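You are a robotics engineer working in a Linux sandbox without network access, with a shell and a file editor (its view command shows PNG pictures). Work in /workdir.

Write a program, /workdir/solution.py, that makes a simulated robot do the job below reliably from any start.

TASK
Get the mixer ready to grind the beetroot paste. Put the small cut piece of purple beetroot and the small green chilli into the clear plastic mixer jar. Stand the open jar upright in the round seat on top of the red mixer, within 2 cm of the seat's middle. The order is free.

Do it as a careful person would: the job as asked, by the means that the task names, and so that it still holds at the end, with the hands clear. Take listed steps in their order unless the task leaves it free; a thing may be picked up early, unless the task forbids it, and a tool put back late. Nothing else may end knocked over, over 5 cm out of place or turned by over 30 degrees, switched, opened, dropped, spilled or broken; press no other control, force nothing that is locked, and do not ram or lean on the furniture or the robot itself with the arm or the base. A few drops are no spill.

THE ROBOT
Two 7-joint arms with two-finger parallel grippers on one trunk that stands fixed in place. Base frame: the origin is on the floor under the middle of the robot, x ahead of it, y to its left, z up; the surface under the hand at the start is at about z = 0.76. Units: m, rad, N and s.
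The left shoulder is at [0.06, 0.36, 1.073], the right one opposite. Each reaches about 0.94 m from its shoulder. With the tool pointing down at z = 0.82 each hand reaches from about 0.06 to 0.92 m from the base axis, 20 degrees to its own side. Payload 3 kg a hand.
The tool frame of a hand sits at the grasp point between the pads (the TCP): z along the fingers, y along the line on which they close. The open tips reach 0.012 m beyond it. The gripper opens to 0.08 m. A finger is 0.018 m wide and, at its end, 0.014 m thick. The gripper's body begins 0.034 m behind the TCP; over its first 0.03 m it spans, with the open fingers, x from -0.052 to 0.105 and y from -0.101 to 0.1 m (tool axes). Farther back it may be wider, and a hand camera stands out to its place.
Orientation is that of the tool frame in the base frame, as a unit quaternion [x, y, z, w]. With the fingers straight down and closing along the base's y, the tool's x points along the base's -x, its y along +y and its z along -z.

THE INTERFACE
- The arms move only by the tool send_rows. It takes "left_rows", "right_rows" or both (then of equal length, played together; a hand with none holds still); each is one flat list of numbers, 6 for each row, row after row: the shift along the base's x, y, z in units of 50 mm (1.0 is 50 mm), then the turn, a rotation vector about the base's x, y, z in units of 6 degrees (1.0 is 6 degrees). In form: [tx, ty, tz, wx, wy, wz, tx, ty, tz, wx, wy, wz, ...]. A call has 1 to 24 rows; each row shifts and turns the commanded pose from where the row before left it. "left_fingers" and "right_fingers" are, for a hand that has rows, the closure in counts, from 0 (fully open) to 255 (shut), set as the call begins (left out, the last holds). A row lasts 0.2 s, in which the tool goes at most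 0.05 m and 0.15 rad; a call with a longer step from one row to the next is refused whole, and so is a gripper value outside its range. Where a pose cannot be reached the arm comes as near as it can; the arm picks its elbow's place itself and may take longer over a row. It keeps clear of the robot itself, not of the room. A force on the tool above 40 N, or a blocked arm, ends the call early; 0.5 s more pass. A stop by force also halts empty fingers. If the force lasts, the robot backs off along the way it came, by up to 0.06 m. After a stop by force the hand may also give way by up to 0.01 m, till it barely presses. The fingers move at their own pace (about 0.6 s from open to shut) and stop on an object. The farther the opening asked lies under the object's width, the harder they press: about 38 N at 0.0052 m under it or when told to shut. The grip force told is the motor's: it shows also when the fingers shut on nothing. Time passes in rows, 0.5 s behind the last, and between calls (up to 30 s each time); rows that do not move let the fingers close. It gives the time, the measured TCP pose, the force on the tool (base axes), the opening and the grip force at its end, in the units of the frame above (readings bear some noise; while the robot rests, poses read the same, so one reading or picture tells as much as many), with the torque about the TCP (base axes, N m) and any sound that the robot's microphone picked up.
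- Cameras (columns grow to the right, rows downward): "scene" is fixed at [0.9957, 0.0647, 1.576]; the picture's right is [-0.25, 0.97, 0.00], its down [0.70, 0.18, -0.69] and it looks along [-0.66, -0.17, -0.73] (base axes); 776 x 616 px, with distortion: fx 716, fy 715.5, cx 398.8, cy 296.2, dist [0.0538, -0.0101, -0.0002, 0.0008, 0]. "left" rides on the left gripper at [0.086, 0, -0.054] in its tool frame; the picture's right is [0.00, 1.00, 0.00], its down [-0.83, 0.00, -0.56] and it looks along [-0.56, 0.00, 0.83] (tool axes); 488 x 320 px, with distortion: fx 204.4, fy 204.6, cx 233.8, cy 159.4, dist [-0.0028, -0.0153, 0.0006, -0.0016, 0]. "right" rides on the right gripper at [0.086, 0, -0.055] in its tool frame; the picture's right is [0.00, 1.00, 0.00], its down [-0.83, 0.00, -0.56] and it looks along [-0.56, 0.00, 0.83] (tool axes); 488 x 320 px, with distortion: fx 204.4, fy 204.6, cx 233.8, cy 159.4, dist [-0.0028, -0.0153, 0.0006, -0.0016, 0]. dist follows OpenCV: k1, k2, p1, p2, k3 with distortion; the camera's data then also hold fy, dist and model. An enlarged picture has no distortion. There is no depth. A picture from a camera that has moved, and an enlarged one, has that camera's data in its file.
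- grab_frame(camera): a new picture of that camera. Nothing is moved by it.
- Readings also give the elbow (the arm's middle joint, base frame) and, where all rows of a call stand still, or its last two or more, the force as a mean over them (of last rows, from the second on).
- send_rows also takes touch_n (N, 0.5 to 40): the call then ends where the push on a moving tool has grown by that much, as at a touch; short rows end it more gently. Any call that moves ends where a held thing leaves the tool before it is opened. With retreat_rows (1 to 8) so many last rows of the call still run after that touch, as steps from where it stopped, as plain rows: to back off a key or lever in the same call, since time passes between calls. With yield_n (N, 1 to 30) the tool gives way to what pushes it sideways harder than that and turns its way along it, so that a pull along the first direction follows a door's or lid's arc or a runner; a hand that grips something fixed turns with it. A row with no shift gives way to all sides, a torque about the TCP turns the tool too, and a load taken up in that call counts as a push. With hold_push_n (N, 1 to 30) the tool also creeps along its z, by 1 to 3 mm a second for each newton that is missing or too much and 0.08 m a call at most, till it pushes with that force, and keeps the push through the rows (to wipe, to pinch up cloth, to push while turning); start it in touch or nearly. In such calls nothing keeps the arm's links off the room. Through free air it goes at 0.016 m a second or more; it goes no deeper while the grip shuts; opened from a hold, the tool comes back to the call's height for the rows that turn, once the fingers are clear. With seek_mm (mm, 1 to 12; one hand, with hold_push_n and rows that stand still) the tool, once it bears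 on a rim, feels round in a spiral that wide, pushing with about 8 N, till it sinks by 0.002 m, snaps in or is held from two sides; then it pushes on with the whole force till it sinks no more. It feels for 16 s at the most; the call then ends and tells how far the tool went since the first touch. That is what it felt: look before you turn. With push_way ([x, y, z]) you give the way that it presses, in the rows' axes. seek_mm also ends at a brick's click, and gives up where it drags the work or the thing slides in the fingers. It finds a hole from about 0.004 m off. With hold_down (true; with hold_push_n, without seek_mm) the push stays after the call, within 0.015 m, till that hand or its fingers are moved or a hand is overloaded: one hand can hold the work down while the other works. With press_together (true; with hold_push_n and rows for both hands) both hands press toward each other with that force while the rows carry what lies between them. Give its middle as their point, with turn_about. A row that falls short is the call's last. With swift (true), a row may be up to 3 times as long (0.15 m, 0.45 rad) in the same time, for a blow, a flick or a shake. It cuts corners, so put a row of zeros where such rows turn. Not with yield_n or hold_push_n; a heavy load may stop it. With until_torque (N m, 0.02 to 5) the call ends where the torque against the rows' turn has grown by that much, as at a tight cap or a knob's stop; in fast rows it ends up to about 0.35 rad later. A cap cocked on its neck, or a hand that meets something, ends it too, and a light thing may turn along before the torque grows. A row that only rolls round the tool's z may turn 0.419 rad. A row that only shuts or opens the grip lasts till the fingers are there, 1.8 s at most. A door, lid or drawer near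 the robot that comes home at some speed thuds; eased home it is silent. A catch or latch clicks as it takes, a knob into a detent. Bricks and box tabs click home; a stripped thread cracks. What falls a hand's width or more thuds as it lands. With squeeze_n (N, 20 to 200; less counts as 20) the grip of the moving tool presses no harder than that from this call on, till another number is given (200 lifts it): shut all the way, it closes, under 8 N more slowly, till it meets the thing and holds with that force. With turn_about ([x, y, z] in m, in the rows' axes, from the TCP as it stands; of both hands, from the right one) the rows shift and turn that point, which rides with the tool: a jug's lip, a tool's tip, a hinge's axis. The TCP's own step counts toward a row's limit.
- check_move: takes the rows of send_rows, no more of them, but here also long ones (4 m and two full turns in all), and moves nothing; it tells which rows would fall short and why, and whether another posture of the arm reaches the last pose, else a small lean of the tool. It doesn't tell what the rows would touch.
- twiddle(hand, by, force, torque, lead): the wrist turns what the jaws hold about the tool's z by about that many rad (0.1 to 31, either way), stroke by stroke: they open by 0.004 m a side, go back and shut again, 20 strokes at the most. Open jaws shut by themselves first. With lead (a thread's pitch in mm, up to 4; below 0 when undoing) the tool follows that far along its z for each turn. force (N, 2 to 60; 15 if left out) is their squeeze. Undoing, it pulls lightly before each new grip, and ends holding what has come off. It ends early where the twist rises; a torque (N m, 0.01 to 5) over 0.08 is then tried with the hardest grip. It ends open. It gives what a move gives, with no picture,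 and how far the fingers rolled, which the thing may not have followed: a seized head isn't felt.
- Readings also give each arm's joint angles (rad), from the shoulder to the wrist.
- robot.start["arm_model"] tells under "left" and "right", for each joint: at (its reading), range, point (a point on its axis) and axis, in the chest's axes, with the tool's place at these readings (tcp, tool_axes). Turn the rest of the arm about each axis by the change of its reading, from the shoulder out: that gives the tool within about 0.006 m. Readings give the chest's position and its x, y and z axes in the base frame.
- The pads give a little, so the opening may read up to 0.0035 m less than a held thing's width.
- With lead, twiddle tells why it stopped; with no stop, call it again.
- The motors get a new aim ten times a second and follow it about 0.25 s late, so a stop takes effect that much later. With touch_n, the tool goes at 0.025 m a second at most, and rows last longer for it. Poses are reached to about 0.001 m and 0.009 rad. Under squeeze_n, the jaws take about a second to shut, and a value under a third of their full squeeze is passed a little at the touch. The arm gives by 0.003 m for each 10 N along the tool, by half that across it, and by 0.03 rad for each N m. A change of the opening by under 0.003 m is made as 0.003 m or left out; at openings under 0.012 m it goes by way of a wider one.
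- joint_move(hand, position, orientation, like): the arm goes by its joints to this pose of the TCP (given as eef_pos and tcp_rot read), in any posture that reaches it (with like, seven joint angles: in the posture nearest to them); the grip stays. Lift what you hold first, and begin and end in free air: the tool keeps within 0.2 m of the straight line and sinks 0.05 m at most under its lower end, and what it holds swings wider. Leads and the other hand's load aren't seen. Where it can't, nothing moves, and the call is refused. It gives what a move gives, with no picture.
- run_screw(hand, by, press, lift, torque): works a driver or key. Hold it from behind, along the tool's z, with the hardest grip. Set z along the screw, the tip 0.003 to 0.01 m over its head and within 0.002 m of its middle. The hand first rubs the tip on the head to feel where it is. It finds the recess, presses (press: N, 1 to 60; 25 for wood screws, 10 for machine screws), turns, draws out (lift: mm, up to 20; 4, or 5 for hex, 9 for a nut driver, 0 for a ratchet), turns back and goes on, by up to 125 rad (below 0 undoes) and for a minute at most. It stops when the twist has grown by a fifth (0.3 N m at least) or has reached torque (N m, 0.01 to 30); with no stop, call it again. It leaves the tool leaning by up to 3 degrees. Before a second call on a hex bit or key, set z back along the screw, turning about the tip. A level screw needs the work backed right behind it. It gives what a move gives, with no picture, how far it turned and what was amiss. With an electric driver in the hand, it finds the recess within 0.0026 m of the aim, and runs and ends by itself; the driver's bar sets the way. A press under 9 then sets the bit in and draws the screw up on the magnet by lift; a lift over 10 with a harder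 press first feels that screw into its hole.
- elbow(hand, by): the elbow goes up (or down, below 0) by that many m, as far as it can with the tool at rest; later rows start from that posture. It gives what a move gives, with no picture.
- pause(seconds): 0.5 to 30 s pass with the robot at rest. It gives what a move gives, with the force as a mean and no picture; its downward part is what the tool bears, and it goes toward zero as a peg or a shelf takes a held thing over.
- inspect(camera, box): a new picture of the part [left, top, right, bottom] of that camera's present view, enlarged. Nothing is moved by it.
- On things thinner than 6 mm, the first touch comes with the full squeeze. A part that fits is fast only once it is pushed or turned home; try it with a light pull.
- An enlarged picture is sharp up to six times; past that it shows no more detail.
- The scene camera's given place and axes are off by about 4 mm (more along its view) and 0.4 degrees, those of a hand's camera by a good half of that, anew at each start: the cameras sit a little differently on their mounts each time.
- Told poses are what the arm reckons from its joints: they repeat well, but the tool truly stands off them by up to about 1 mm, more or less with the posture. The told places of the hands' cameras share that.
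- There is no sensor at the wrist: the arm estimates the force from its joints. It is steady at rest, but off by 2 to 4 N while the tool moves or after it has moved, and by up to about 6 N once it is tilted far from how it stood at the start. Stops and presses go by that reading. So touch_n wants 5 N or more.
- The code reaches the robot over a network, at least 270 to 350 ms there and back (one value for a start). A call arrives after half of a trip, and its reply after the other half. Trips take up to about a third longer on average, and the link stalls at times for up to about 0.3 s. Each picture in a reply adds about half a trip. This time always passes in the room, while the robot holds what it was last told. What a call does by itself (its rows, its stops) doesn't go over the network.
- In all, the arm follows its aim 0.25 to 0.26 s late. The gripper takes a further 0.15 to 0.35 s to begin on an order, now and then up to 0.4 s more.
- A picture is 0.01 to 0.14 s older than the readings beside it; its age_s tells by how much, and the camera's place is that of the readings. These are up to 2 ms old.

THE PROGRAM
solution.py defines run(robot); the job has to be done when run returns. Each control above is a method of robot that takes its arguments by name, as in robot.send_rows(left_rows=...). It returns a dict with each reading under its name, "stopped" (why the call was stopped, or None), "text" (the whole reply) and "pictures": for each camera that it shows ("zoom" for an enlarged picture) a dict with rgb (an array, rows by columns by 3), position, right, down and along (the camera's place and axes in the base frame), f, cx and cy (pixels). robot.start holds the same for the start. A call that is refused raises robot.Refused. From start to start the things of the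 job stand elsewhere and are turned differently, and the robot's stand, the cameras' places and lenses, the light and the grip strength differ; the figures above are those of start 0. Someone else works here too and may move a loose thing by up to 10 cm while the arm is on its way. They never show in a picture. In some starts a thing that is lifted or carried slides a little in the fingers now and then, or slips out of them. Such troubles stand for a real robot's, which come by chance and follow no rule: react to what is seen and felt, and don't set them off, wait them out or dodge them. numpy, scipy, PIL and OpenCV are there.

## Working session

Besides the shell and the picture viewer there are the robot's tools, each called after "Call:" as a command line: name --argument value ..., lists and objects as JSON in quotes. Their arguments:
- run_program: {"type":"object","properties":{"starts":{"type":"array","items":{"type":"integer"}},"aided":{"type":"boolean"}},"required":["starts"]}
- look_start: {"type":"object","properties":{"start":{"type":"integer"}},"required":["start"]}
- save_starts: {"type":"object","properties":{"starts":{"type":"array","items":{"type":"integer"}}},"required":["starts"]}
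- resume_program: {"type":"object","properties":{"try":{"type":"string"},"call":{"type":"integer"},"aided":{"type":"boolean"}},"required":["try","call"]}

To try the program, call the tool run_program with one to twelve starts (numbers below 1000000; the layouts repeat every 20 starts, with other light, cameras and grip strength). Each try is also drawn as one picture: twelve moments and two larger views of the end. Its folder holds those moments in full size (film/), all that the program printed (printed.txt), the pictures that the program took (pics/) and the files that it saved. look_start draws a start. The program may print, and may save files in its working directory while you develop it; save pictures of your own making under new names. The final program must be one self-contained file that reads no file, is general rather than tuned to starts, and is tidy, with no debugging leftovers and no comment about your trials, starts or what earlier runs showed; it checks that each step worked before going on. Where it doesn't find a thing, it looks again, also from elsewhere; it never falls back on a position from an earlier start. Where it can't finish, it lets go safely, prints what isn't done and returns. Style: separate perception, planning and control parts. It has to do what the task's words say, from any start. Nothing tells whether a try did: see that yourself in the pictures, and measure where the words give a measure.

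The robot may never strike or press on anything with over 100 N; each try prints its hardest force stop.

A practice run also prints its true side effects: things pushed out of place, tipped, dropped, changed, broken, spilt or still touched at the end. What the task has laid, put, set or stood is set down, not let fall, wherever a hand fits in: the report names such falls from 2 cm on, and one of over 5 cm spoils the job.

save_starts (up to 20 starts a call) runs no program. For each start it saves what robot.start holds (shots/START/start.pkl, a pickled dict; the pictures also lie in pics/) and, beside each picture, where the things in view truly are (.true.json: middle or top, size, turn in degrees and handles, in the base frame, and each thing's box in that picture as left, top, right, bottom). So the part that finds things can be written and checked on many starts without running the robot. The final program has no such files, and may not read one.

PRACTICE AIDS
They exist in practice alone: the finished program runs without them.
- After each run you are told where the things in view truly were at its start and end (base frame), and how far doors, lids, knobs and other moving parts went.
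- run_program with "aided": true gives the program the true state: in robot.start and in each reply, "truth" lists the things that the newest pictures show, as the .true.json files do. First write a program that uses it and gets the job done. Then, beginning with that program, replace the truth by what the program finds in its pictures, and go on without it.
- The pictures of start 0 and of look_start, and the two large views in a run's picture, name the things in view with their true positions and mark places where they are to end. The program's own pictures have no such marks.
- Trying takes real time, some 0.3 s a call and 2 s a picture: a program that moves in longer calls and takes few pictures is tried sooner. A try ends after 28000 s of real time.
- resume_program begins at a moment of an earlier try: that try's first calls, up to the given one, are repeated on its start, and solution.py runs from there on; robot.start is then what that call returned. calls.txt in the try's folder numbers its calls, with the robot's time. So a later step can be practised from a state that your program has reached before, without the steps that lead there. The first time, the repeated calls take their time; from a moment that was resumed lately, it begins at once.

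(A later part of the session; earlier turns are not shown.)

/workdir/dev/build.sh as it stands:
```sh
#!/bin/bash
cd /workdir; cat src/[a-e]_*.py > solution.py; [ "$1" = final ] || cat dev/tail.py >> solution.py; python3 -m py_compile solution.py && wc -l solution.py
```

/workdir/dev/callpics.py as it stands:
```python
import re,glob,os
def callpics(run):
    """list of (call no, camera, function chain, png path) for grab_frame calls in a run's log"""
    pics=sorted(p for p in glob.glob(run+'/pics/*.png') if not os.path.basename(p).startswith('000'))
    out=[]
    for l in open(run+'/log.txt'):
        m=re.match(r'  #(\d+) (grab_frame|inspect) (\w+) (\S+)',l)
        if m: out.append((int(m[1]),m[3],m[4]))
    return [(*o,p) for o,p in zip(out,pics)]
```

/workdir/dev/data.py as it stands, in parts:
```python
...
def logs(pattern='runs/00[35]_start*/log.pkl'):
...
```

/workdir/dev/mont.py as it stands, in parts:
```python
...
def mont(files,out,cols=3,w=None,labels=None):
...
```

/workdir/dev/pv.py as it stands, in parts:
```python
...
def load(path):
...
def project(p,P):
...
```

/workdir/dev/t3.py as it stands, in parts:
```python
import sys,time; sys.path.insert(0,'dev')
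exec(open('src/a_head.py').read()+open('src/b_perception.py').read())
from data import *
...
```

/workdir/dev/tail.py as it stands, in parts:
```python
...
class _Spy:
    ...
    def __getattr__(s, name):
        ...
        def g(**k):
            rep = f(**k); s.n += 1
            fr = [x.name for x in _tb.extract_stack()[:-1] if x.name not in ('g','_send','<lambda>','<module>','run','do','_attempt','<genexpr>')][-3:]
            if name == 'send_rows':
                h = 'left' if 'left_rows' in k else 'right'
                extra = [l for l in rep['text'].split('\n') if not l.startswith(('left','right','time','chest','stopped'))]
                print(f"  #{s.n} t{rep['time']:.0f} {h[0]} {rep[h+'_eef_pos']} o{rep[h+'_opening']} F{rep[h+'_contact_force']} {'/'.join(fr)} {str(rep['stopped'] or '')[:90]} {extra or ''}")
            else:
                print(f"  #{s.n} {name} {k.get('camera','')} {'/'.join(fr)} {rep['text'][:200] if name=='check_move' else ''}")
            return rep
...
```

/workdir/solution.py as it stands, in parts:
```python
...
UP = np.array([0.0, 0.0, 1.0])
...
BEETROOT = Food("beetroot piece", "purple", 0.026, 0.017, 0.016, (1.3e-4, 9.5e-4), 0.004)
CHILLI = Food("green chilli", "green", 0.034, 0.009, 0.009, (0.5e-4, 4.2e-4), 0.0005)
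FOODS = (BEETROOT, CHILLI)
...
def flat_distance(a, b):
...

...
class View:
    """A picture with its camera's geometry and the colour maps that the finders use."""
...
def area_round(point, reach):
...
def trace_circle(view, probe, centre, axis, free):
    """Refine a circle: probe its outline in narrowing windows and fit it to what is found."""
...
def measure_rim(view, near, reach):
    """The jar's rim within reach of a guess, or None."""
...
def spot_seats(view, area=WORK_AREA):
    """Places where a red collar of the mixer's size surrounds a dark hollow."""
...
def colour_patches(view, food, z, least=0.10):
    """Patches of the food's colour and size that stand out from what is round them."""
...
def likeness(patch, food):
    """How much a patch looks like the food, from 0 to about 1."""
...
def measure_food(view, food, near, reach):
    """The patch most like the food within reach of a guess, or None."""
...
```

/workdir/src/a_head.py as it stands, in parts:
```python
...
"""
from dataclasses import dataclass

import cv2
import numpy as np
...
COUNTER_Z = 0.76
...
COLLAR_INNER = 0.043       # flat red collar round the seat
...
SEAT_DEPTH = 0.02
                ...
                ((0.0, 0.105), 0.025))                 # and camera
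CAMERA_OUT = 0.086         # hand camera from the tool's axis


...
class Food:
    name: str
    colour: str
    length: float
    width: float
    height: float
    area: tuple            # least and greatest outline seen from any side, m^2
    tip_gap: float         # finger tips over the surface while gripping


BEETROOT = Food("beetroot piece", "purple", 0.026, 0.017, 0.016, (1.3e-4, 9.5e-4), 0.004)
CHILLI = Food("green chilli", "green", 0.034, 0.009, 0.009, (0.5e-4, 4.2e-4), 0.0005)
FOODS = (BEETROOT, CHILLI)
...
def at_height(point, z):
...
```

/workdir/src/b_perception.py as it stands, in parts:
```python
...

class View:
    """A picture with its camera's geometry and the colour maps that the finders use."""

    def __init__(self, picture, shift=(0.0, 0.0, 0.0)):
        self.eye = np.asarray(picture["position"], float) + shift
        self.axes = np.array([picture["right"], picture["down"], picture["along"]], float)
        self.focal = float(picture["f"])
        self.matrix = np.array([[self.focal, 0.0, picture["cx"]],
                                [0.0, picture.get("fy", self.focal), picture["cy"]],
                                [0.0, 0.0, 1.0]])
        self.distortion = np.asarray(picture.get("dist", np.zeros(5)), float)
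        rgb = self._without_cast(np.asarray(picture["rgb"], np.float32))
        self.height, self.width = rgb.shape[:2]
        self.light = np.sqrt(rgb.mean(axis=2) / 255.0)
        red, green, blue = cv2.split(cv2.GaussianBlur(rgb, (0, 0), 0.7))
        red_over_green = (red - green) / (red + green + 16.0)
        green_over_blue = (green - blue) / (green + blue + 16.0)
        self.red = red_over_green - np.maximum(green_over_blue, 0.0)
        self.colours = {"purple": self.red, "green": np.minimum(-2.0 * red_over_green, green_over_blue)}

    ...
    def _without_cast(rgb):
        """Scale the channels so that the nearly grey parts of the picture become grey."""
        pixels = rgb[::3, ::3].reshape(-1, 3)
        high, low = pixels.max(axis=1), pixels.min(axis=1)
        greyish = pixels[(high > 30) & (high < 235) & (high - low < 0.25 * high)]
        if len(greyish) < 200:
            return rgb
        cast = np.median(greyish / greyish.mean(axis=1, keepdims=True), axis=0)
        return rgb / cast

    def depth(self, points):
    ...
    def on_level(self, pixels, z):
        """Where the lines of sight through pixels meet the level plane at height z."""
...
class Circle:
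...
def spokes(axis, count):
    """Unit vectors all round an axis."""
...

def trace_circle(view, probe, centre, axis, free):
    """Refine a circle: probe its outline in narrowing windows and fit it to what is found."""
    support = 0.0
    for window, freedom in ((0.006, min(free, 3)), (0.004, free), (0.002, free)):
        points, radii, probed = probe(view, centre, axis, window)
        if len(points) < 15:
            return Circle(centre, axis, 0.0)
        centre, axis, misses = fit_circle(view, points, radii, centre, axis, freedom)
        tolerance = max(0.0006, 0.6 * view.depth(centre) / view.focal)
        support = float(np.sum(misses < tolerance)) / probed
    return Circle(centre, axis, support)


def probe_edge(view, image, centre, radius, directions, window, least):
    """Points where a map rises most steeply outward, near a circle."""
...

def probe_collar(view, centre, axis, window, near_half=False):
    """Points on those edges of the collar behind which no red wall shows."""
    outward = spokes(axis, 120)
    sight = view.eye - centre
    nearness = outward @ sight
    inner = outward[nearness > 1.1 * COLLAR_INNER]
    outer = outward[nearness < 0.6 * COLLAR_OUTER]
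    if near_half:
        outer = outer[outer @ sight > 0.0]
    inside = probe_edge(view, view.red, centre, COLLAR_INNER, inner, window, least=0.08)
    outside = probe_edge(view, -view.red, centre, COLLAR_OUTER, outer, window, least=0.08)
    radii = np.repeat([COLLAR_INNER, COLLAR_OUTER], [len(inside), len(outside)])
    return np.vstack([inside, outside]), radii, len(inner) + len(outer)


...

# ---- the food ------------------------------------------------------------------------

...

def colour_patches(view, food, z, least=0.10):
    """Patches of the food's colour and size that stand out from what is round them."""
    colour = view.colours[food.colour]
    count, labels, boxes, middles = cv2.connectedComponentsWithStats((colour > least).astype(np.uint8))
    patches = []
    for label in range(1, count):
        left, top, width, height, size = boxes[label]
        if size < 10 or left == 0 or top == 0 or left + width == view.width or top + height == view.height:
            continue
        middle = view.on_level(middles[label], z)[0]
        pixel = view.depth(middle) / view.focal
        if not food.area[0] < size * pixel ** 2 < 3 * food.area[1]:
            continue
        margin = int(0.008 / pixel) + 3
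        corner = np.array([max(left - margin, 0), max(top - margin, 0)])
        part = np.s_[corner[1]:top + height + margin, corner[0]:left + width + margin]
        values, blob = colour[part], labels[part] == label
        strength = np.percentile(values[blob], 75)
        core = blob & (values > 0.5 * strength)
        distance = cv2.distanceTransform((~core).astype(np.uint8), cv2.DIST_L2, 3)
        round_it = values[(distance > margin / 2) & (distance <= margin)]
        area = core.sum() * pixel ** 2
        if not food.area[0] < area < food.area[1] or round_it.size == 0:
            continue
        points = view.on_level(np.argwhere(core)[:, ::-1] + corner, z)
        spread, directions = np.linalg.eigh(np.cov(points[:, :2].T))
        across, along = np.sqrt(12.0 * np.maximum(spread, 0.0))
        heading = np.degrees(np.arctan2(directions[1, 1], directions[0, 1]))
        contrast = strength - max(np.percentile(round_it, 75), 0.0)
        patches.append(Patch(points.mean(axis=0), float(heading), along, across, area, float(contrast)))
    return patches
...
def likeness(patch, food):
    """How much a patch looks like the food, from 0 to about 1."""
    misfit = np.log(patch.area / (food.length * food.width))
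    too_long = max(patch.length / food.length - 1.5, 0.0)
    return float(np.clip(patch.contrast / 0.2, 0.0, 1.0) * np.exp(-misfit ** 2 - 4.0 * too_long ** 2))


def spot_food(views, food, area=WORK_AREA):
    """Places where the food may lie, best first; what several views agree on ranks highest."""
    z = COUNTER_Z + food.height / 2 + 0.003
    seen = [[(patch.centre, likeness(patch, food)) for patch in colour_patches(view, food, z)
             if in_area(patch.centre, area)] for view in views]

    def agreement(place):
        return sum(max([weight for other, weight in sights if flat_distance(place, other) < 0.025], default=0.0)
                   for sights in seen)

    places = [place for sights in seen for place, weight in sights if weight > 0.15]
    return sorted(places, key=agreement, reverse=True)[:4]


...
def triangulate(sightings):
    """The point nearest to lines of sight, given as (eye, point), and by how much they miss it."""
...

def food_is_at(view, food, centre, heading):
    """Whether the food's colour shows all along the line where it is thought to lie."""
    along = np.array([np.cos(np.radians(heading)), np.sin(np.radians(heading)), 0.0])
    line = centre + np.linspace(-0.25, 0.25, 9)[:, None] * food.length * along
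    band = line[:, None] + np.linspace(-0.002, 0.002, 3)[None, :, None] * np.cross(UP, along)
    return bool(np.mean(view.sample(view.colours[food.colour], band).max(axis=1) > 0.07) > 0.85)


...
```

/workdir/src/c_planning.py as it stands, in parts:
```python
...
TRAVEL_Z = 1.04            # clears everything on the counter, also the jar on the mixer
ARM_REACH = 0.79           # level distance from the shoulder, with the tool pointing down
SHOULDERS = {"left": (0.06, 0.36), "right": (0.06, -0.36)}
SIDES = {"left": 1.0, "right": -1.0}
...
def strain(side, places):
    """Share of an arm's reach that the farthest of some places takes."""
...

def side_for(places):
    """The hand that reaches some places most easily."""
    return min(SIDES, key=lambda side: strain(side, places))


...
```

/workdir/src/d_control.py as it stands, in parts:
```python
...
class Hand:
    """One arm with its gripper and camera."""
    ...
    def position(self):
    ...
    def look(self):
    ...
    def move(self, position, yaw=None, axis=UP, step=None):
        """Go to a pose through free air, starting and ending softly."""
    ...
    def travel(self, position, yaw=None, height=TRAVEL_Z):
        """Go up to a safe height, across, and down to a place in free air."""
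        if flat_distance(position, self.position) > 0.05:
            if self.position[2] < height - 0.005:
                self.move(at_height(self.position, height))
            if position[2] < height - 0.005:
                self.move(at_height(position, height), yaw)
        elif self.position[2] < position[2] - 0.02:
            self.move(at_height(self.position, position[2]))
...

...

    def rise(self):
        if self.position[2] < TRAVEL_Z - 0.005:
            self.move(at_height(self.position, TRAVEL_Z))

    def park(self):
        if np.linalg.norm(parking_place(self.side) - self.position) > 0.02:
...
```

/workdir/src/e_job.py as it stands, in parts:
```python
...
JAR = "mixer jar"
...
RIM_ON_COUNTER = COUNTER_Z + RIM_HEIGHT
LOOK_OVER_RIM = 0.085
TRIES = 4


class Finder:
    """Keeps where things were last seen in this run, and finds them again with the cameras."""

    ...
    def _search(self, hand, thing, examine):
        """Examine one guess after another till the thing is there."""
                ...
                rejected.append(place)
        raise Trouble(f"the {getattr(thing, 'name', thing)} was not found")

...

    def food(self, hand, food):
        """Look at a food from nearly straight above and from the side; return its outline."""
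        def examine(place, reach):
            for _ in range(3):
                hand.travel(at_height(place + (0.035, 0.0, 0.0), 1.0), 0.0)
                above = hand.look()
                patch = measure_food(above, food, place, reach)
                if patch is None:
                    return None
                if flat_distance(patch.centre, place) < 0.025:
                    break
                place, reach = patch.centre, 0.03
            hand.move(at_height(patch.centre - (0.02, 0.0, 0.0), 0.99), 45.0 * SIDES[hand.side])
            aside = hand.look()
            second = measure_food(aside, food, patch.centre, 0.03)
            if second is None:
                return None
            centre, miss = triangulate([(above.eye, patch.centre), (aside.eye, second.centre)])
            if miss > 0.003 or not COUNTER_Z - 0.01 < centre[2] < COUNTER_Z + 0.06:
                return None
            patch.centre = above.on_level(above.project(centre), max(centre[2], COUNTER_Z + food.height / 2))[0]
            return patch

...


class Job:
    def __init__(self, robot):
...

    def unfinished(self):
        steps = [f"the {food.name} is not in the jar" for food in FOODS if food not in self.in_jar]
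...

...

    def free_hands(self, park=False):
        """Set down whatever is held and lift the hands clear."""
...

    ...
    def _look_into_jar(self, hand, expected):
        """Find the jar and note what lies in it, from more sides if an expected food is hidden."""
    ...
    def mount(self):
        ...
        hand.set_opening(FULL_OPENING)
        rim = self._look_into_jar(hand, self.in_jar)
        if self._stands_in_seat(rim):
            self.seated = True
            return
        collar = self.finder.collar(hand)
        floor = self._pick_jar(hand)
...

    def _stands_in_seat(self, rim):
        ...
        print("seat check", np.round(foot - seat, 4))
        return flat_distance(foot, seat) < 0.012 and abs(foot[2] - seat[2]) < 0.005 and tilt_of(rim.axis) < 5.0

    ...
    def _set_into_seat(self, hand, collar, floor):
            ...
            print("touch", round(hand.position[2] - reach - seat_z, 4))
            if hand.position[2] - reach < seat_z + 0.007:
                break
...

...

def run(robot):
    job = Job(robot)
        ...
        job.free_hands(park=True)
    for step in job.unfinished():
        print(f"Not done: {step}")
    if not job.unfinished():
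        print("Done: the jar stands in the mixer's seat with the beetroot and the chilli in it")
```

View /workdir/out/m1.png

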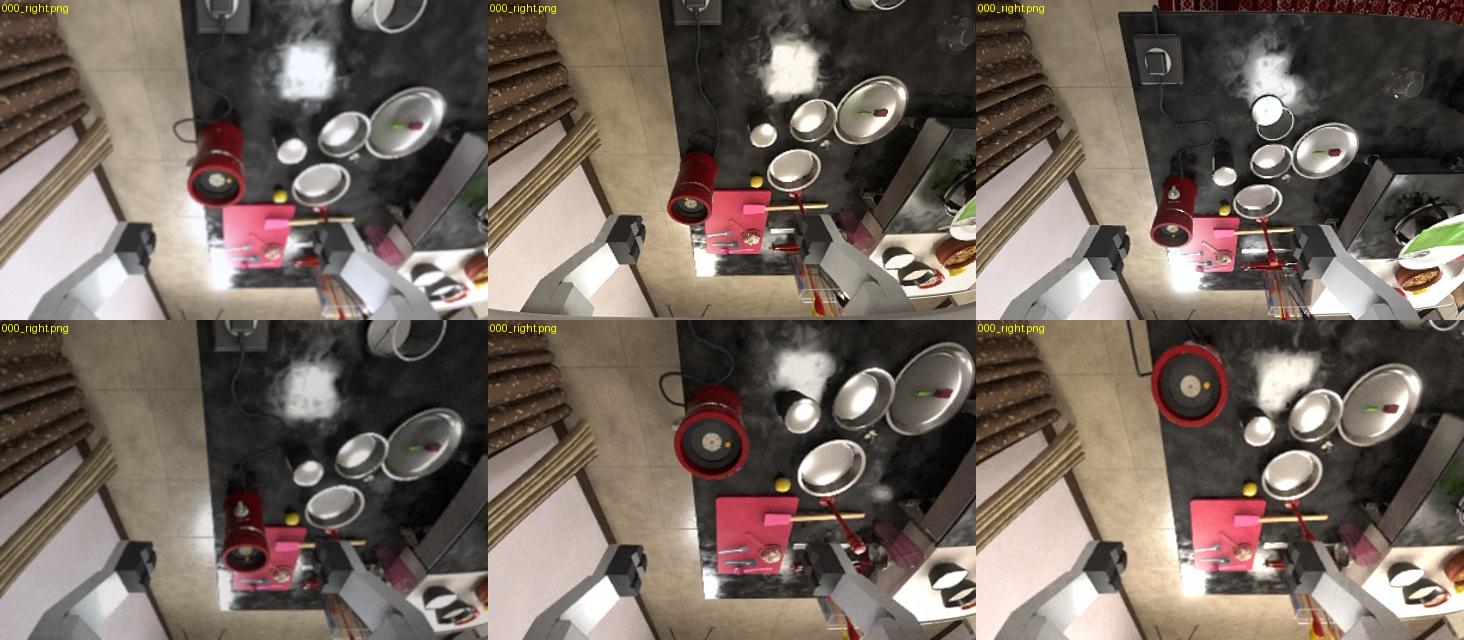

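```bash
cd /workdir && cat > dev/t7.py <<'E'
import sys; sys.path[:0]=['.','dev']
from solution import *
import pv, mont
from callpics import *
np.set_printoptions(precision=4,suppress=True)
J={11:(0.406,-0.035),13:(0.336,0.022),17:(0.565,-0.101),19:(0.418,-0.042)}
T={11:(0.678,-0.303,0.93),13:(0.753,-0.317,0.932),17:(0.821,-0.331,0.93),19:(0.813,-0.276,0.93)}
for s in J:
    L=callpics(f'runs/006_start{s}'); k=0;m=0
    for c,cam,fn,p in L:
        if cam!='right': continue
        d=pv.load(p); v=View(d)
        if 'calib' in fn or ('hover' in fn and k<4):
            k+=1
            r=measure_rim(v,np.array([*J[s],0.8435]),0.03)
            print(s,c,fn,d['position'],r and (r.centre-[*J[s],0.8435],round(r.support,2)))
        if np.hypot(*(d['position'][:2]-np.array(T[s][:2])+[0.086,0]))<0.03 and 'examine' in fn and m<3:
            m+=1
            g=spot_seats(v,area_round(T[s],0.1))
            print('  collar',c,[x-T[s] for x in g])
            r=trace_circle(v,probe_collar,np.array(T[s]),UP,3); print('  ',r.centre-T[s],r.support)
E
python3 dev/t7.py
```

```text
11 139 examine/_calibrate/look [ 0.4081 -0.1223  0.9826] (array([ 0.0003, -0.0002,  0.002 ]), 0.81)
11 141 examine/_calibrate/look [ 0.3218 -0.0362  0.9827] (array([-0.    , -0.0006,  0.0025]), 0.91)
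  collar 145 [array([0.001, 0.   , 0.   ])]
   [ 0.0016  0.0003 -0.0001] 0.7657657657657657
11 150 _pick_jar/_hover_over_jar/look [ 0.321  -0.0353  0.983 ] (array([ 0.    , -0.0004,  0.0024]), 0.91)
11 152 _pick_jar/_hover_over_jar/look [ 0.3208 -0.0357  0.9187] (array([ 0.0002, -0.0002,  0.0022]), 1.0)
  collar 165 [array([0.001, 0.   , 0.   ])]
   [ 0.0024  0.0001 -0.0013] 0.5315315315315315
  collar 168 [array([0.001, 0.   , 0.   ])]
   [ 0.0022  0.0003 -0.0007] 0.5803571428571429
13 222 examine/_calibrate/look [ 0.3354 -0.0647  0.9832] (array([ 0.0012,  0.0013, -0.0031]), 0.83)
13 224 examine/_calibrate/look [0.2506 0.0198 0.9833] (array([ 0.0013, -0.001 , -0.0031]), 0.9)
  collar 228 [array([-0.001, -0.001, -0.002])]
   [ 0.0033 -0.0014 -0.0086] 0.4642857142857143
13 233 _pick_jar/_hover_over_jar/look [0.2494 0.022  0.9823] (array([ 0.0011, -0.0012, -0.0033]), 0.91)
13 235 _pick_jar/_hover_over_jar/look [0.25   0.0225 0.918 ] (array([ 0.0011, -0.0009, -0.0034]), 0.99)
  collar 267 [array([ 0.001, -0.006, -0.002])]
   [ 0.0039 -0.0053 -0.0065] 0.4017857142857143
  collar 271 [array([ 0.001, -0.006, -0.002])]
   [ 0.0069 -0.0081 -0.0141] 0.5929203539823009
17 198 examine/_calibrate/look [ 0.5655 -0.187   0.983 ] (array([-0.    , -0.0008,  0.0052]), 0.84)
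17 200 examine/_calibrate/look [ 0.4798 -0.1018  0.9823] (array([-0.0015, -0.0003,  0.0054]), 0.92)
  collar 204 [array([0.002, 0.   , 0.   ])]
   [-0.0003  0.0006  0.0037] 0.543859649122807
17 209 _pick_jar/_hover_over_jar/look [ 0.4791 -0.1     0.9825] (array([-0.0017, -0.    ,  0.0054]), 0.92)
17 211 _pick_jar/_hover_over_jar/look [ 0.4787 -0.1013  0.9186] (array([-0.0016,  0.0001,  0.0051]), 0.92)
  collar 226 [array([0.001, 0.   , 0.   ])]
   [0.0009 0.0011 0.0026] 0.44642857142857145
  collar 229 [array([0.002, 0.   , 0.   ])]
   [0.0011 0.0011 0.001 ] 0.45454545454545453
19 317 examine/_calibrate/look [ 0.4193 -0.1294  0.9828] (array([ 0.0007, -0.0014,  0.0018]), 0.79)
19 319 examine/_calibrate/look [ 0.3336 -0.0444  0.9832] (array([ 0.0006, -0.0018,  0.0018]), 0.93)
  collar 323 [array([0.001, 0.   , 0.   ])]
   [0.0005 0.0009 0.0011] 0.4732142857142857
  collar 327 [array([0.001, 0.   , 0.   ])]
   [ 0.0014  0.0001 -0.0014] 0.5225225225225225
  collar 353 [array([0.001, 0.   , 0.   ])]
   [ 0.0013 -0.0001 -0.0016] 0.5405405405405406
```

```bash
cd /workdir && python3 - <<'E'
import re
p='src/b_perception.py'; s=open(p).read()
s=s.replace('''        red_over_green = (red - green) / (red + green + 16.0)
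        green_over_blue = (green - blue) / (green + blue + 16.0)
        self.red = red_over_green - np.maximum(green_over_blue, 0.0)
''','''        red_over_green = (red - green) / (np.minimum(red + green, GLARE) + 16.0)
        green_over_blue = (green - blue) / (np.minimum(green + blue, GLARE) + 16.0)
        self.red = red_over_green - np.maximum(green_over_blue, 0.0)
        self.red_light = (red - green) / 255.0
''')
s=s.replace('''class View:
    """A picture''','''GLARE = 220.0              # sum of two channels above which more light only washes a colour out


class View:
    """A picture''')
s=s.replace('''        return rgb / cast
''','''        return np.minimum(rgb / cast, 255.0 / cast.max())
''')
a=s.index('def probe_collar'); b=s.index('# ---- the food')
s=s[:a]+'''def probe_seat(view, centre, axis, window, far_side=True):
    """Points round the dark seat: the collar's lip on the near side, its wall's foot on the far side."""
    outward = spokes(axis, 120)
    nearness = outward @ (view.eye - centre) - COLLAR_INNER
    near, far = outward[nearness > 0.01], outward[(nearness < -0.01) & far_side]
    drop = SEAT_DEPTH * axis
    lip = probe_edge(view, view.red_light, centre, COLLAR_INNER, near, window, least=0.03)
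    foot = probe_edge(view, view.red_light, centre - drop, COLLAR_INNER, far, window, least=0.012)
    return np.vstack([lip, foot + drop]), COLLAR_INNER, len(near) + len(far)


def measure_collar(view, near, reach):
    """The top of the mixer's collar within reach of a guess, or None."""
    for guess in spot_seats(view, area_round(near, reach)):
        collar = trace_circle(view, probe_seat, guess, UP, free=2, slack=0.0012)
        if collar.support > 0.5:
            return collar
    return None


def track_collar(view, collar):
    """The collar again, from the part that shows beside a jar held over it, or None."""
    again = trace_circle(view, partial(probe_seat, far_side=False), collar.centre, UP, free=2)
    return again if again.support > 0.6 else None


'''+s[b:]
s=s.replace('def trace_circle(view, probe, centre, axis, free):','def trace_circle(view, probe, centre, axis, free, slack=0.0006):').replace('tolerance = max(0.0006,','tolerance = max(slack,')
open(p,'w').write(s)
p='src/a_head.py'; s=open(p).read()
s=s.replace('from dataclasses import dataclass\n','from dataclasses import dataclass\nfrom functools import partial\n').replace('CAMERA_OUT = 0.086         # hand camera from the tool\'s axis\n','')
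open(p,'w').write(s)
E
dev/build.sh; cat > dev/t7.py <<'E'
import sys; sys.path[:0]=['.','dev']
from solution import *
import pv, mont
from callpics import *
np.set_printoptions(precision=4,suppress=True)
OFF={11:(0,0,-0.0022),13:(-0.001,0.001,0.0031),17:(0.0015,0,-0.0053),19:(0,0.001,-0.0018)}
T={11:(0.678,-0.303,0.93),13:(0.753,-0.317,0.932),17:(0.821,-0.331,0.93),19:(0.813,-0.276,0.93)}
for s in T:
    L=callpics(f'runs/006_start{s}'); k=0;m=0
    for c,cam,fn,p in L:
        if cam!='right': continue
        d=pv.load(p); v=View(d,np.array(OFF[s]))
        if np.hypot(*(d['position'][:2]-np.array(T[s][:2])+[0.086,0]))<0.03 and m<5:
            m+=1
            if 'line_up' in fn:
                r=track_collar(v,Circle(np.array([*T[s][:2],0.93]),UP,1)); print(s,c,'track',r and (r.centre-T[s],round(r.support,2)))
            else:
                r=measure_collar(v,np.array(T[s]),0.1); print(s,c,'meas',r and (r.centre-T[s],round(r.support,2)))
E
python3 dev/t7.py
```

```text
1163 solution.py
11 145 meas (array([0.0001, 0.0005, 0.    ]), 0.83)
11 158 track (array([0.0008, 0.    , 0.    ]), 1.0)
11 165 meas None
11 166 meas None
11 168 meas None
13 228 meas (array([-0.0009,  0.0015, -0.002 ]), 0.66)
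13 242 track (array([ 0.0007, -0.0008, -0.002 ]), 1.0)
13 246 track (array([ 0.0032, -0.0063, -0.002 ]), 0.91)
13 248 track (array([ 0.0031, -0.0063, -0.002 ]), 0.97)
13 251 track (array([ 0.003 , -0.0064, -0.002 ]), 0.97)
17 204 meas (array([-0.0003,  0.001 ,  0.    ]), 0.77)
17 219 track (array([0.0006, 0.0004, 0.    ]), 1.0)
17 226 meas (array([0.0009, 0.0004, 0.    ]), 0.65)
17 227 meas (array([0.0008, 0.0004, 0.    ]), 0.65)
17 229 meas (array([0.0009, 0.    , 0.    ]), 0.67)
19 323 meas (array([-0.0006,  0.0019,  0.    ]), 0.82)
19 325 meas (array([-0.0007,  0.0019,  0.    ]), 0.81)
19 327 meas (array([-0.0006,  0.0018,  0.    ]), 0.73)
19 353 meas (array([-0.0008,  0.0016,  0.    ]), 0.74)
19 355 meas (array([-0.0008,  0.0018,  0.    ]), 0.73)
```

```bash
cd /workdir && cat > dev/t8.py <<'E'
import sys; sys.path[:0]=['.','dev']
from solution import *
import pv, mont, data
from callpics import *
np.set_printoptions(precision=4,suppress=True)
B={11:(0.63,0.15),13:(0.58,0.15),17:(0.68,0.1),19:(0.63,0.15)}
items=[]
for s in B:
    log=open(f'runs/006_start{s}/log.txt').read()
    grips=[int(x) for x in re.findall(r'#(\d+) t\S+ . .*_close_on_food/grip',log)]
    gb=grips[0]; gc=grips[2] if len(grips)>2 else 9999
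    if s==17: gc=230
    seen=[]
    for c,cam,fn,p in callpics(f'runs/006_start{s}'):
        if cam=='scene': continue
        d=pv.load(p)
        for food,t,lim in ((BEETROOT,np.array([*B[s],0.772]),gb),(CHILLI,np.array([B[s][0]+0.002,B[s][1]-0.0395,0.768]),gc)):
            key=(food.name,tuple(np.round(d['position'],2)),c<gb)
            if c<lim and key not in seen and np.linalg.norm(d['position']-t)<0.33 and d['position'][2]>0.9:
                u=pv.project(d,t)
                if 20<u[0]<468 and 12<u[1]<200: seen.append(key); items.append((f'{s}#{c}',d,food,t))
for e in data.logs():
    if e['cam']=='scene': continue
    for food,n in ((BEETROOT,'beetroot piece'),(CHILLI,'green chilli')):
        t=e['truth'].get(n)
        if not t: continue
        t=np.array(t['centre']); d=e['pic']; d={**d,**{k:np.array(d[k]) for k in ('position','right','down','along')}}
        u=pv.project(d,t)
        if t[2]<0.775 and np.linalg.norm(d['position']-t)<0.33 and d['position'][2]>0.9 and 20<u[0]<468 and 12<u[1]<200: items.append((f"{e['run']}:{e['i']}",d,food,t))
import pickle; pickle.dump([(a,b,c.name,d) for a,b,c,d in items],open('out/foodset.pkl','wb')); print(len(items))
E
python3 dev/t8.py; cat > dev/t9.py <<'E'
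import sys; sys.path[:0]=['.','dev']
from solution import *
import pv, mont, pickle
np.set_printoptions(precision=4,suppress=True)
bad=[];errs={f:[] for f in FOODS}; low=[]
for name,d,fn,t in pickle.load(open('out/foodset.pkl','rb')):
    food=BEETROOT if fn[0]=='b' else CHILLI
    v=View(d); p=measure_food(v,food,t,0.12)
    if p is None or flat_distance(p.centre,t)>0.008:
        print(name,fn,d['position']-t,p and (p.centre-t,round(likeness(p,food),2)), [(round(likeness(q,food),2),round(q.area*1e6),round(q.contrast,2)) for q in colour_patches(v,food,t[2]) if flat_distance(q.centre,t)<0.02])
        u=v.project(t).astype(int); bad.append(np.pad(d['rgb'],((40,40),(40,40),(0,0)))[u[1]:u[1]+80,u[0]:u[0]+80])
    else: errs[food].append([*(p.centre-t)[:2]*1000,likeness(p,food),p.area*1e6,p.contrast,p.heading%180])
for f in FOODS:
    e=np.array(errs[f]); print(f.name,len(e)); print(np.percentile(e,[0,5,50,95,100],axis=0).round(2))
if bad: mont.mont(bad[:24],'out/m1.png',8,180)
E
python3 dev/t9.py
```

```text
124
11#7 beetroot piece [-0.2231 -0.095   0.2114] None []
13#16 green chilli [-0.0818 -0.0226  0.276 ] None [(0.23, 104, 0.15)]
13#49 green chilli [-0.0824 -0.0621  0.2763] None [(0.24, 103, 0.16)]
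19#7 beetroot piece [-0.2146 -0.1094  0.2117] None []
005_start3:1 green chilli [-0.2125 -0.1059  0.2057] None []
beetroot piece 39
[[ -2.7   -4.39   0.35 210.96   0.12  86.53]
 [ -1.85  -3.51   0.47 245.23   0.14  88.6 ]
 [  1.54  -0.01   0.91 342.22   0.22  92.31]
 [  3.67   3.43   1.   559.07   0.27 150.8 ]
 [  4.86   3.72   1.   633.73   0.29 155.64]]
green chilli 80
[[ -3.88  -5.77   0.28 107.63   0.17  91.36]
 [ -2.55  -4.22   0.45 136.29   0.18  93.54]
 [  0.53  -0.66   0.83 198.51   0.31  94.89]
 [  3.72   2.83   0.95 245.19   0.38  97.42]
 [  3.82   3.78   0.96 253.28   0.4  105.5 ]]Traceback (most recent call last):
  File "/workdir/dev/t9.py", line 15, in <module>
    if bad: mont.mont(bad[:24],'out/m1.png',8,180)
            ~~~~~~~~~^^^^^^^^^^^^^^^^^^^^^^^^^^^^^
  File "/workdir/dev/mont.py", line 5, in mont
    if w: ims=[i.resize((w,int(i.height*w/i.width)),Image.LANCZOS) for i in ims]
                               ~~~~~~~~~~^~~~~~~~
ZeroDivisionError: division by zero
```

```bash
cd /workdir && python3 - <<'E'
def sub(p,*pairs):
    s=open(p).read()
    for a,b in pairs:
        assert s.count(a)==1,(p,a,s.count(a))
        s=s.replace(a,b)
    open(p,'w').write(s)
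open('dev/sub.py','w').write('''def sub(p,*pairs):
    s=open(p).read()
    for a,b in pairs:
        assert s.count(a)==1,(p,a,s.count(a))
        s=s.replace(a,b)
    open(p,'w').write(s)
def between(p,a,b,new):
    s=open(p).read(); i=s.index(a); j=s.index(b,i) if b else len(s)
    open(p,'w').write(s[:i]+new+s[j:])
''')
import sys; sys.path.insert(0,'dev')
from sub import between
sub('src/a_head.py',
 ("    area: tuple            # least and greatest outline seen from any side, m^2\n","    area: float            # of its outline from above, m^2\n"),
 ("(1.3e-4, 9.5e-4)","3.8e-4"),("(0.5e-4, 4.2e-4)","1.9e-4"),
 ("from dataclasses import dataclass\n","from collections import Counter\nfrom dataclasses import dataclass\n"))
sub('src/b_perception.py',
 ("def colour_patches(view, food, z, least=0.10):\n    \"\"\"Patches of the food's colour and size that stand out from what is round them.\"\"\"\n",
  "def colour_patches(view, food, z):\n    \"\"\"Patches of the food's colour and size, whether that colour is faint or strong.\"\"\"\n    return [patch for least in (0.06, 0.12) for patch in patches_above(view, food, z, least)]\n\n\ndef patches_above(view, food, z, least):\n"),
 ("if not food.area[0] < size * pixel ** 2 < 3 * food.area[1]:","if not 0.28 < size * pixel ** 2 / food.area < 7.0:"),
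 ("if not food.area[0] < area < food.area[1] or","if not 0.28 < area / food.area < 2.4 or"),
 ("np.log(patch.area / (food.length * food.width))","np.log(patch.area / food.area)"),
 ("""    places = [place for sights in seen for place, weight in sights if weight > 0.15]
    return sorted(places, key=agreement, reverse=True)[:4]
""","""    places = []
    for place in sorted((place for sights in seen for place, weight in sights if weight > 0.2),
                        key=agreement, reverse=True):
        if all(flat_distance(place, other) > 0.02 for other in places):
            places.append(place)
    return places[:3]
"""))
sub('src/c_planning.py',("ARM_REACH = 0.79 ","ARM_REACH = 0.775"),
 ("def side_for(places):",'''def within_reach(side, place):
    """The nearest place at the same height that an arm reaches."""
    shoulder = at_height(SHOULDERS[side], place[2])
    return shoulder + (place - shoulder) / max(strain(side, [place]), 1.0)


def side_for(places):'''))
sub('src/d_control.py',("""            self.move(at_height(self.position, TRAVEL_Z))

    def park""","""            self.move(within_reach(self.side, at_height(self.position, TRAVEL_Z)))

    def park"""),
 ("""            if self.position[2] < height - 0.005:
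                self.move(at_height(self.position, height))
""","""            self.rise(height)
"""),
 ("""    def rise(self):
        if self.position[2] < TRAVEL_Z - 0.005:
            self.move(within_reach(self.side, at_height(self.position, TRAVEL_Z)))""","""    def rise(self, height=TRAVEL_Z):
        if self.position[2] < height - 0.005:
            self.move(within_reach(self.side, at_height(self.position, height)))"""))
between('src/e_job.py','    def food(self, hand, food):','class Job:','''    def food(self, hand, food):
        """Look at a food from one side after another till two views agree; return its outline."""
        def examine(place, reach):
            earlier = None
            for count, (ahead, yaw) in enumerate(FOOD_VIEWS):
                if earlier is None and count == 2:
                    break
                over = at_height(place + (ahead, 0.0, 0.0), FOOD_VIEW_Z)
                hand.travel(within_reach(hand.side, over), yaw * SIDES[hand.side])
                view = hand.look()
                patch = measure_food(view, food, place, reach)
                if patch is not None:
                    both = earlier and join_sightings(food, earlier, (view, patch))
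                    if both:
                        return both
                    place, earlier = patch.centre, (view, patch)
            return None

        return self._search(hand, food, examine)


''')
between('src/b_perception.py','def food_is_at','def food_is_at','''def join_sightings(food, *sightings):
    """One patch at its true height from (view, patch) pairs, or None if they show no food lying there."""
    centre, miss = triangulate([(view.eye, patch.centre) for view, patch in sightings])
    if miss > 0.003 or not COUNTER_Z - 0.01 < centre[2] < COUNTER_Z + 0.06:
        return None
    z = max(centre[2], COUNTER_Z + food.height / 2)
    centre = np.mean([view.on_level(view.project(centre), z)[0] for view, _ in sightings], axis=0)
    clearest = max((patch for _, patch in sightings), key=lambda patch: likeness(patch, food))
    return replace(clearest, centre=centre)


''')
sub('src/a_head.py',("import dataclass\n","import dataclass, replace\n"))
sub('src/e_job.py',("TRIES = 4\n","""FOOD_VIEW_Z = 1.0
FOOD_VIEWS = ((0.035, 0.0), (0.0, 90.0), (-0.02, 45.0), (0.0, -45.0), (0.035, 0.0))   # (TCP ahead of it, yaw)
TRIES = 5
"""))
between('src/e_job.py','    def unfinished(self):','    def free_hands','''    def pending(self):
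        """The things that are not yet where they belong, in the order in which they are handled."""
        return [food for food in FOODS if food not in self.in_jar] + ([] if self.seated else [JAR])

    def do(self):
        """Fill the jar and mount it, always doing the first thing that is still to be done."""
        tries = Counter()
        while things := [thing for thing in self.pending() if tries[thing] < TRIES]:
            thing = things[0]
            tries[thing] += 1
            try:
                self.mount() if thing == JAR else self.load(thing)
            except (Trouble, self.robot.Refused) as trouble:
                print(f"{name_of(thing)}: {trouble}")
                if isinstance(trouble, Slipped):
                    level = RIM_ON_COUNTER if thing == JAR else COUNTER_Z + thing.height / 2
                    self.finder.places[thing] = at_height(trouble.position, level)
                self.free_hands()

''')
sub('src/e_job.py',("class Finder:",'''def name_of(thing):
    return thing.name if thing in FOODS else thing


class Finder:'''),("{getattr(thing, 'name', thing)} was","{name_of(thing)} was"),
("""        rim = self._look_into_jar(hand, self.in_jar)
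        if self._stands_in_seat(rim):
            self.seated = True
            return
""","""        loaded = self.in_jar
        rim = self._look_into_jar(hand, loaded)
        self.seated = self._stands_in_seat(rim)
        if self.seated or not loaded <= self.in_jar:
            return
"""),
("if hand.position[2] - reach < seat_z + 0.007:","if hand.position[2] - reach < seat_z + 0.009:"),
("abs(foot[2] - seat[2]) < 0.005","abs(foot[2] - seat[2]) < 0.008"),
("""    for step in job.unfinished():
        print(f"Not done: {step}")
    if not job.unfinished():
""","""    for thing in job.pending():
        print(f"Not done: the {name_of(thing)} is not in the {'seat' if thing == JAR else 'jar'}")
    if not job.pending():
"""))
s=open('dev/tail.py').read()
s=s.replace("def run(robot):","""_look = Hand.look
def _dbg_look(self):
    if self.camera_offset is not None and not getattr(self, '_told', False):
        self._told = True; print('DBG offset', self.side, np.round(self.camera_offset, 4).tolist())
    return _look(self)
Hand.look = _dbg_look
_join = join_sightings
def join_sightings(food, *s):
    r = _join(food, *s); print('DBG join', food.name, r and (np.round(r.centre, 4).tolist(), round(r.heading)), [round(likeness(p, food), 2) for _, p in s]); return r
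def run(robot):""").replace("'<genexpr>'","'<genexpr>','_dbg_look'")
open('dev/tail.py','w').write(s)
E
dev/build.sh; sed -i 's/^if bad.*//' dev/t9.py; python3 dev/t9.py; python3 dev/t4.py | tail -22
```

```text
1194 solution.py
11#7 beetroot piece [-0.2231 -0.095   0.2114] None []
19#7 beetroot piece [-0.2146 -0.1094  0.2117] None []
005_start3:1 green chilli [-0.2125 -0.1059  0.2057] None []
beetroot piece 39
[[ -2.76  -3.74   0.56 283.34   0.11  86.41]
 [ -1.8   -3.4    0.63 294.49   0.13  88.27]
 [  1.35   0.15   0.97 355.1    0.22  92.14]
 [  3.69   3.35   1.   469.91   0.28 146.29]
 [  4.86   3.76   1.   589.     0.28 155.54]]
green chilli 82
[[ -3.85  -5.5    0.64 127.16   0.14  91.43]
 [ -2.52  -4.02   0.77 143.53   0.16  93.1 ]
 [  0.43  -0.68   0.99 196.12   0.31  94.94]
 [  3.7    2.78   1.   240.54   0.38  97.37]
 [  3.81   3.78   1.   250.12   0.4  105.5 ]]
0 [10, 10, 11, 8] 1.8 | 1 [14, 5, 12, 14] 1.8 | 2 [3, 5, 1, 2] 1.7 | 3 [8, 6, 9, 9] 1.7 | 4 [4, 5, 7, 7] 1.6 | 5 [4, 2, 9, 4] 1.7 | 6 [8, 4, 13, 12] 1.7 | 7 [5, 7, 9, 5] 1.7 | 8 [10, 7, 10, 10] 1.7 | 9 [12, 12, 14, 10] 1.8 | 10 [4, 2, 3, 3] 1.7 | 11 [7, 5, 12, 8] 1.7 | 12 [13, 10, 4, 10] 1.7 | 13 [10, 7, 8, 9] 1.8 | 14 [7, 4, 6, 6] 1.7 | 15 [9, 4, 8, 6] 1.9 | 16 [9, 9, 10, 8] 1.8 | 17 [11, 11, 7, 9] 1.8 | 18 [2, 1, 6, 2] 1.5 | 19 [7, 6, 9, 9] 1.6 | 
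```

```bash
cd /workdir && python3 - <<'E'
import sys; sys.path.insert(0,'dev')
from sub import *
sub('src/b_perception.py',("""    clearest = max((patch for _, patch in sightings), key=lambda patch: likeness(patch, food))
    return replace(clearest, centre=centre)
""","""    _, from_above = min(sightings, key=lambda sighting: flat_distance(sighting[0].eye, centre))
    return replace(from_above, centre=centre)
"""))
E
dev/build.sh
```

```text
1194 solution.py
```

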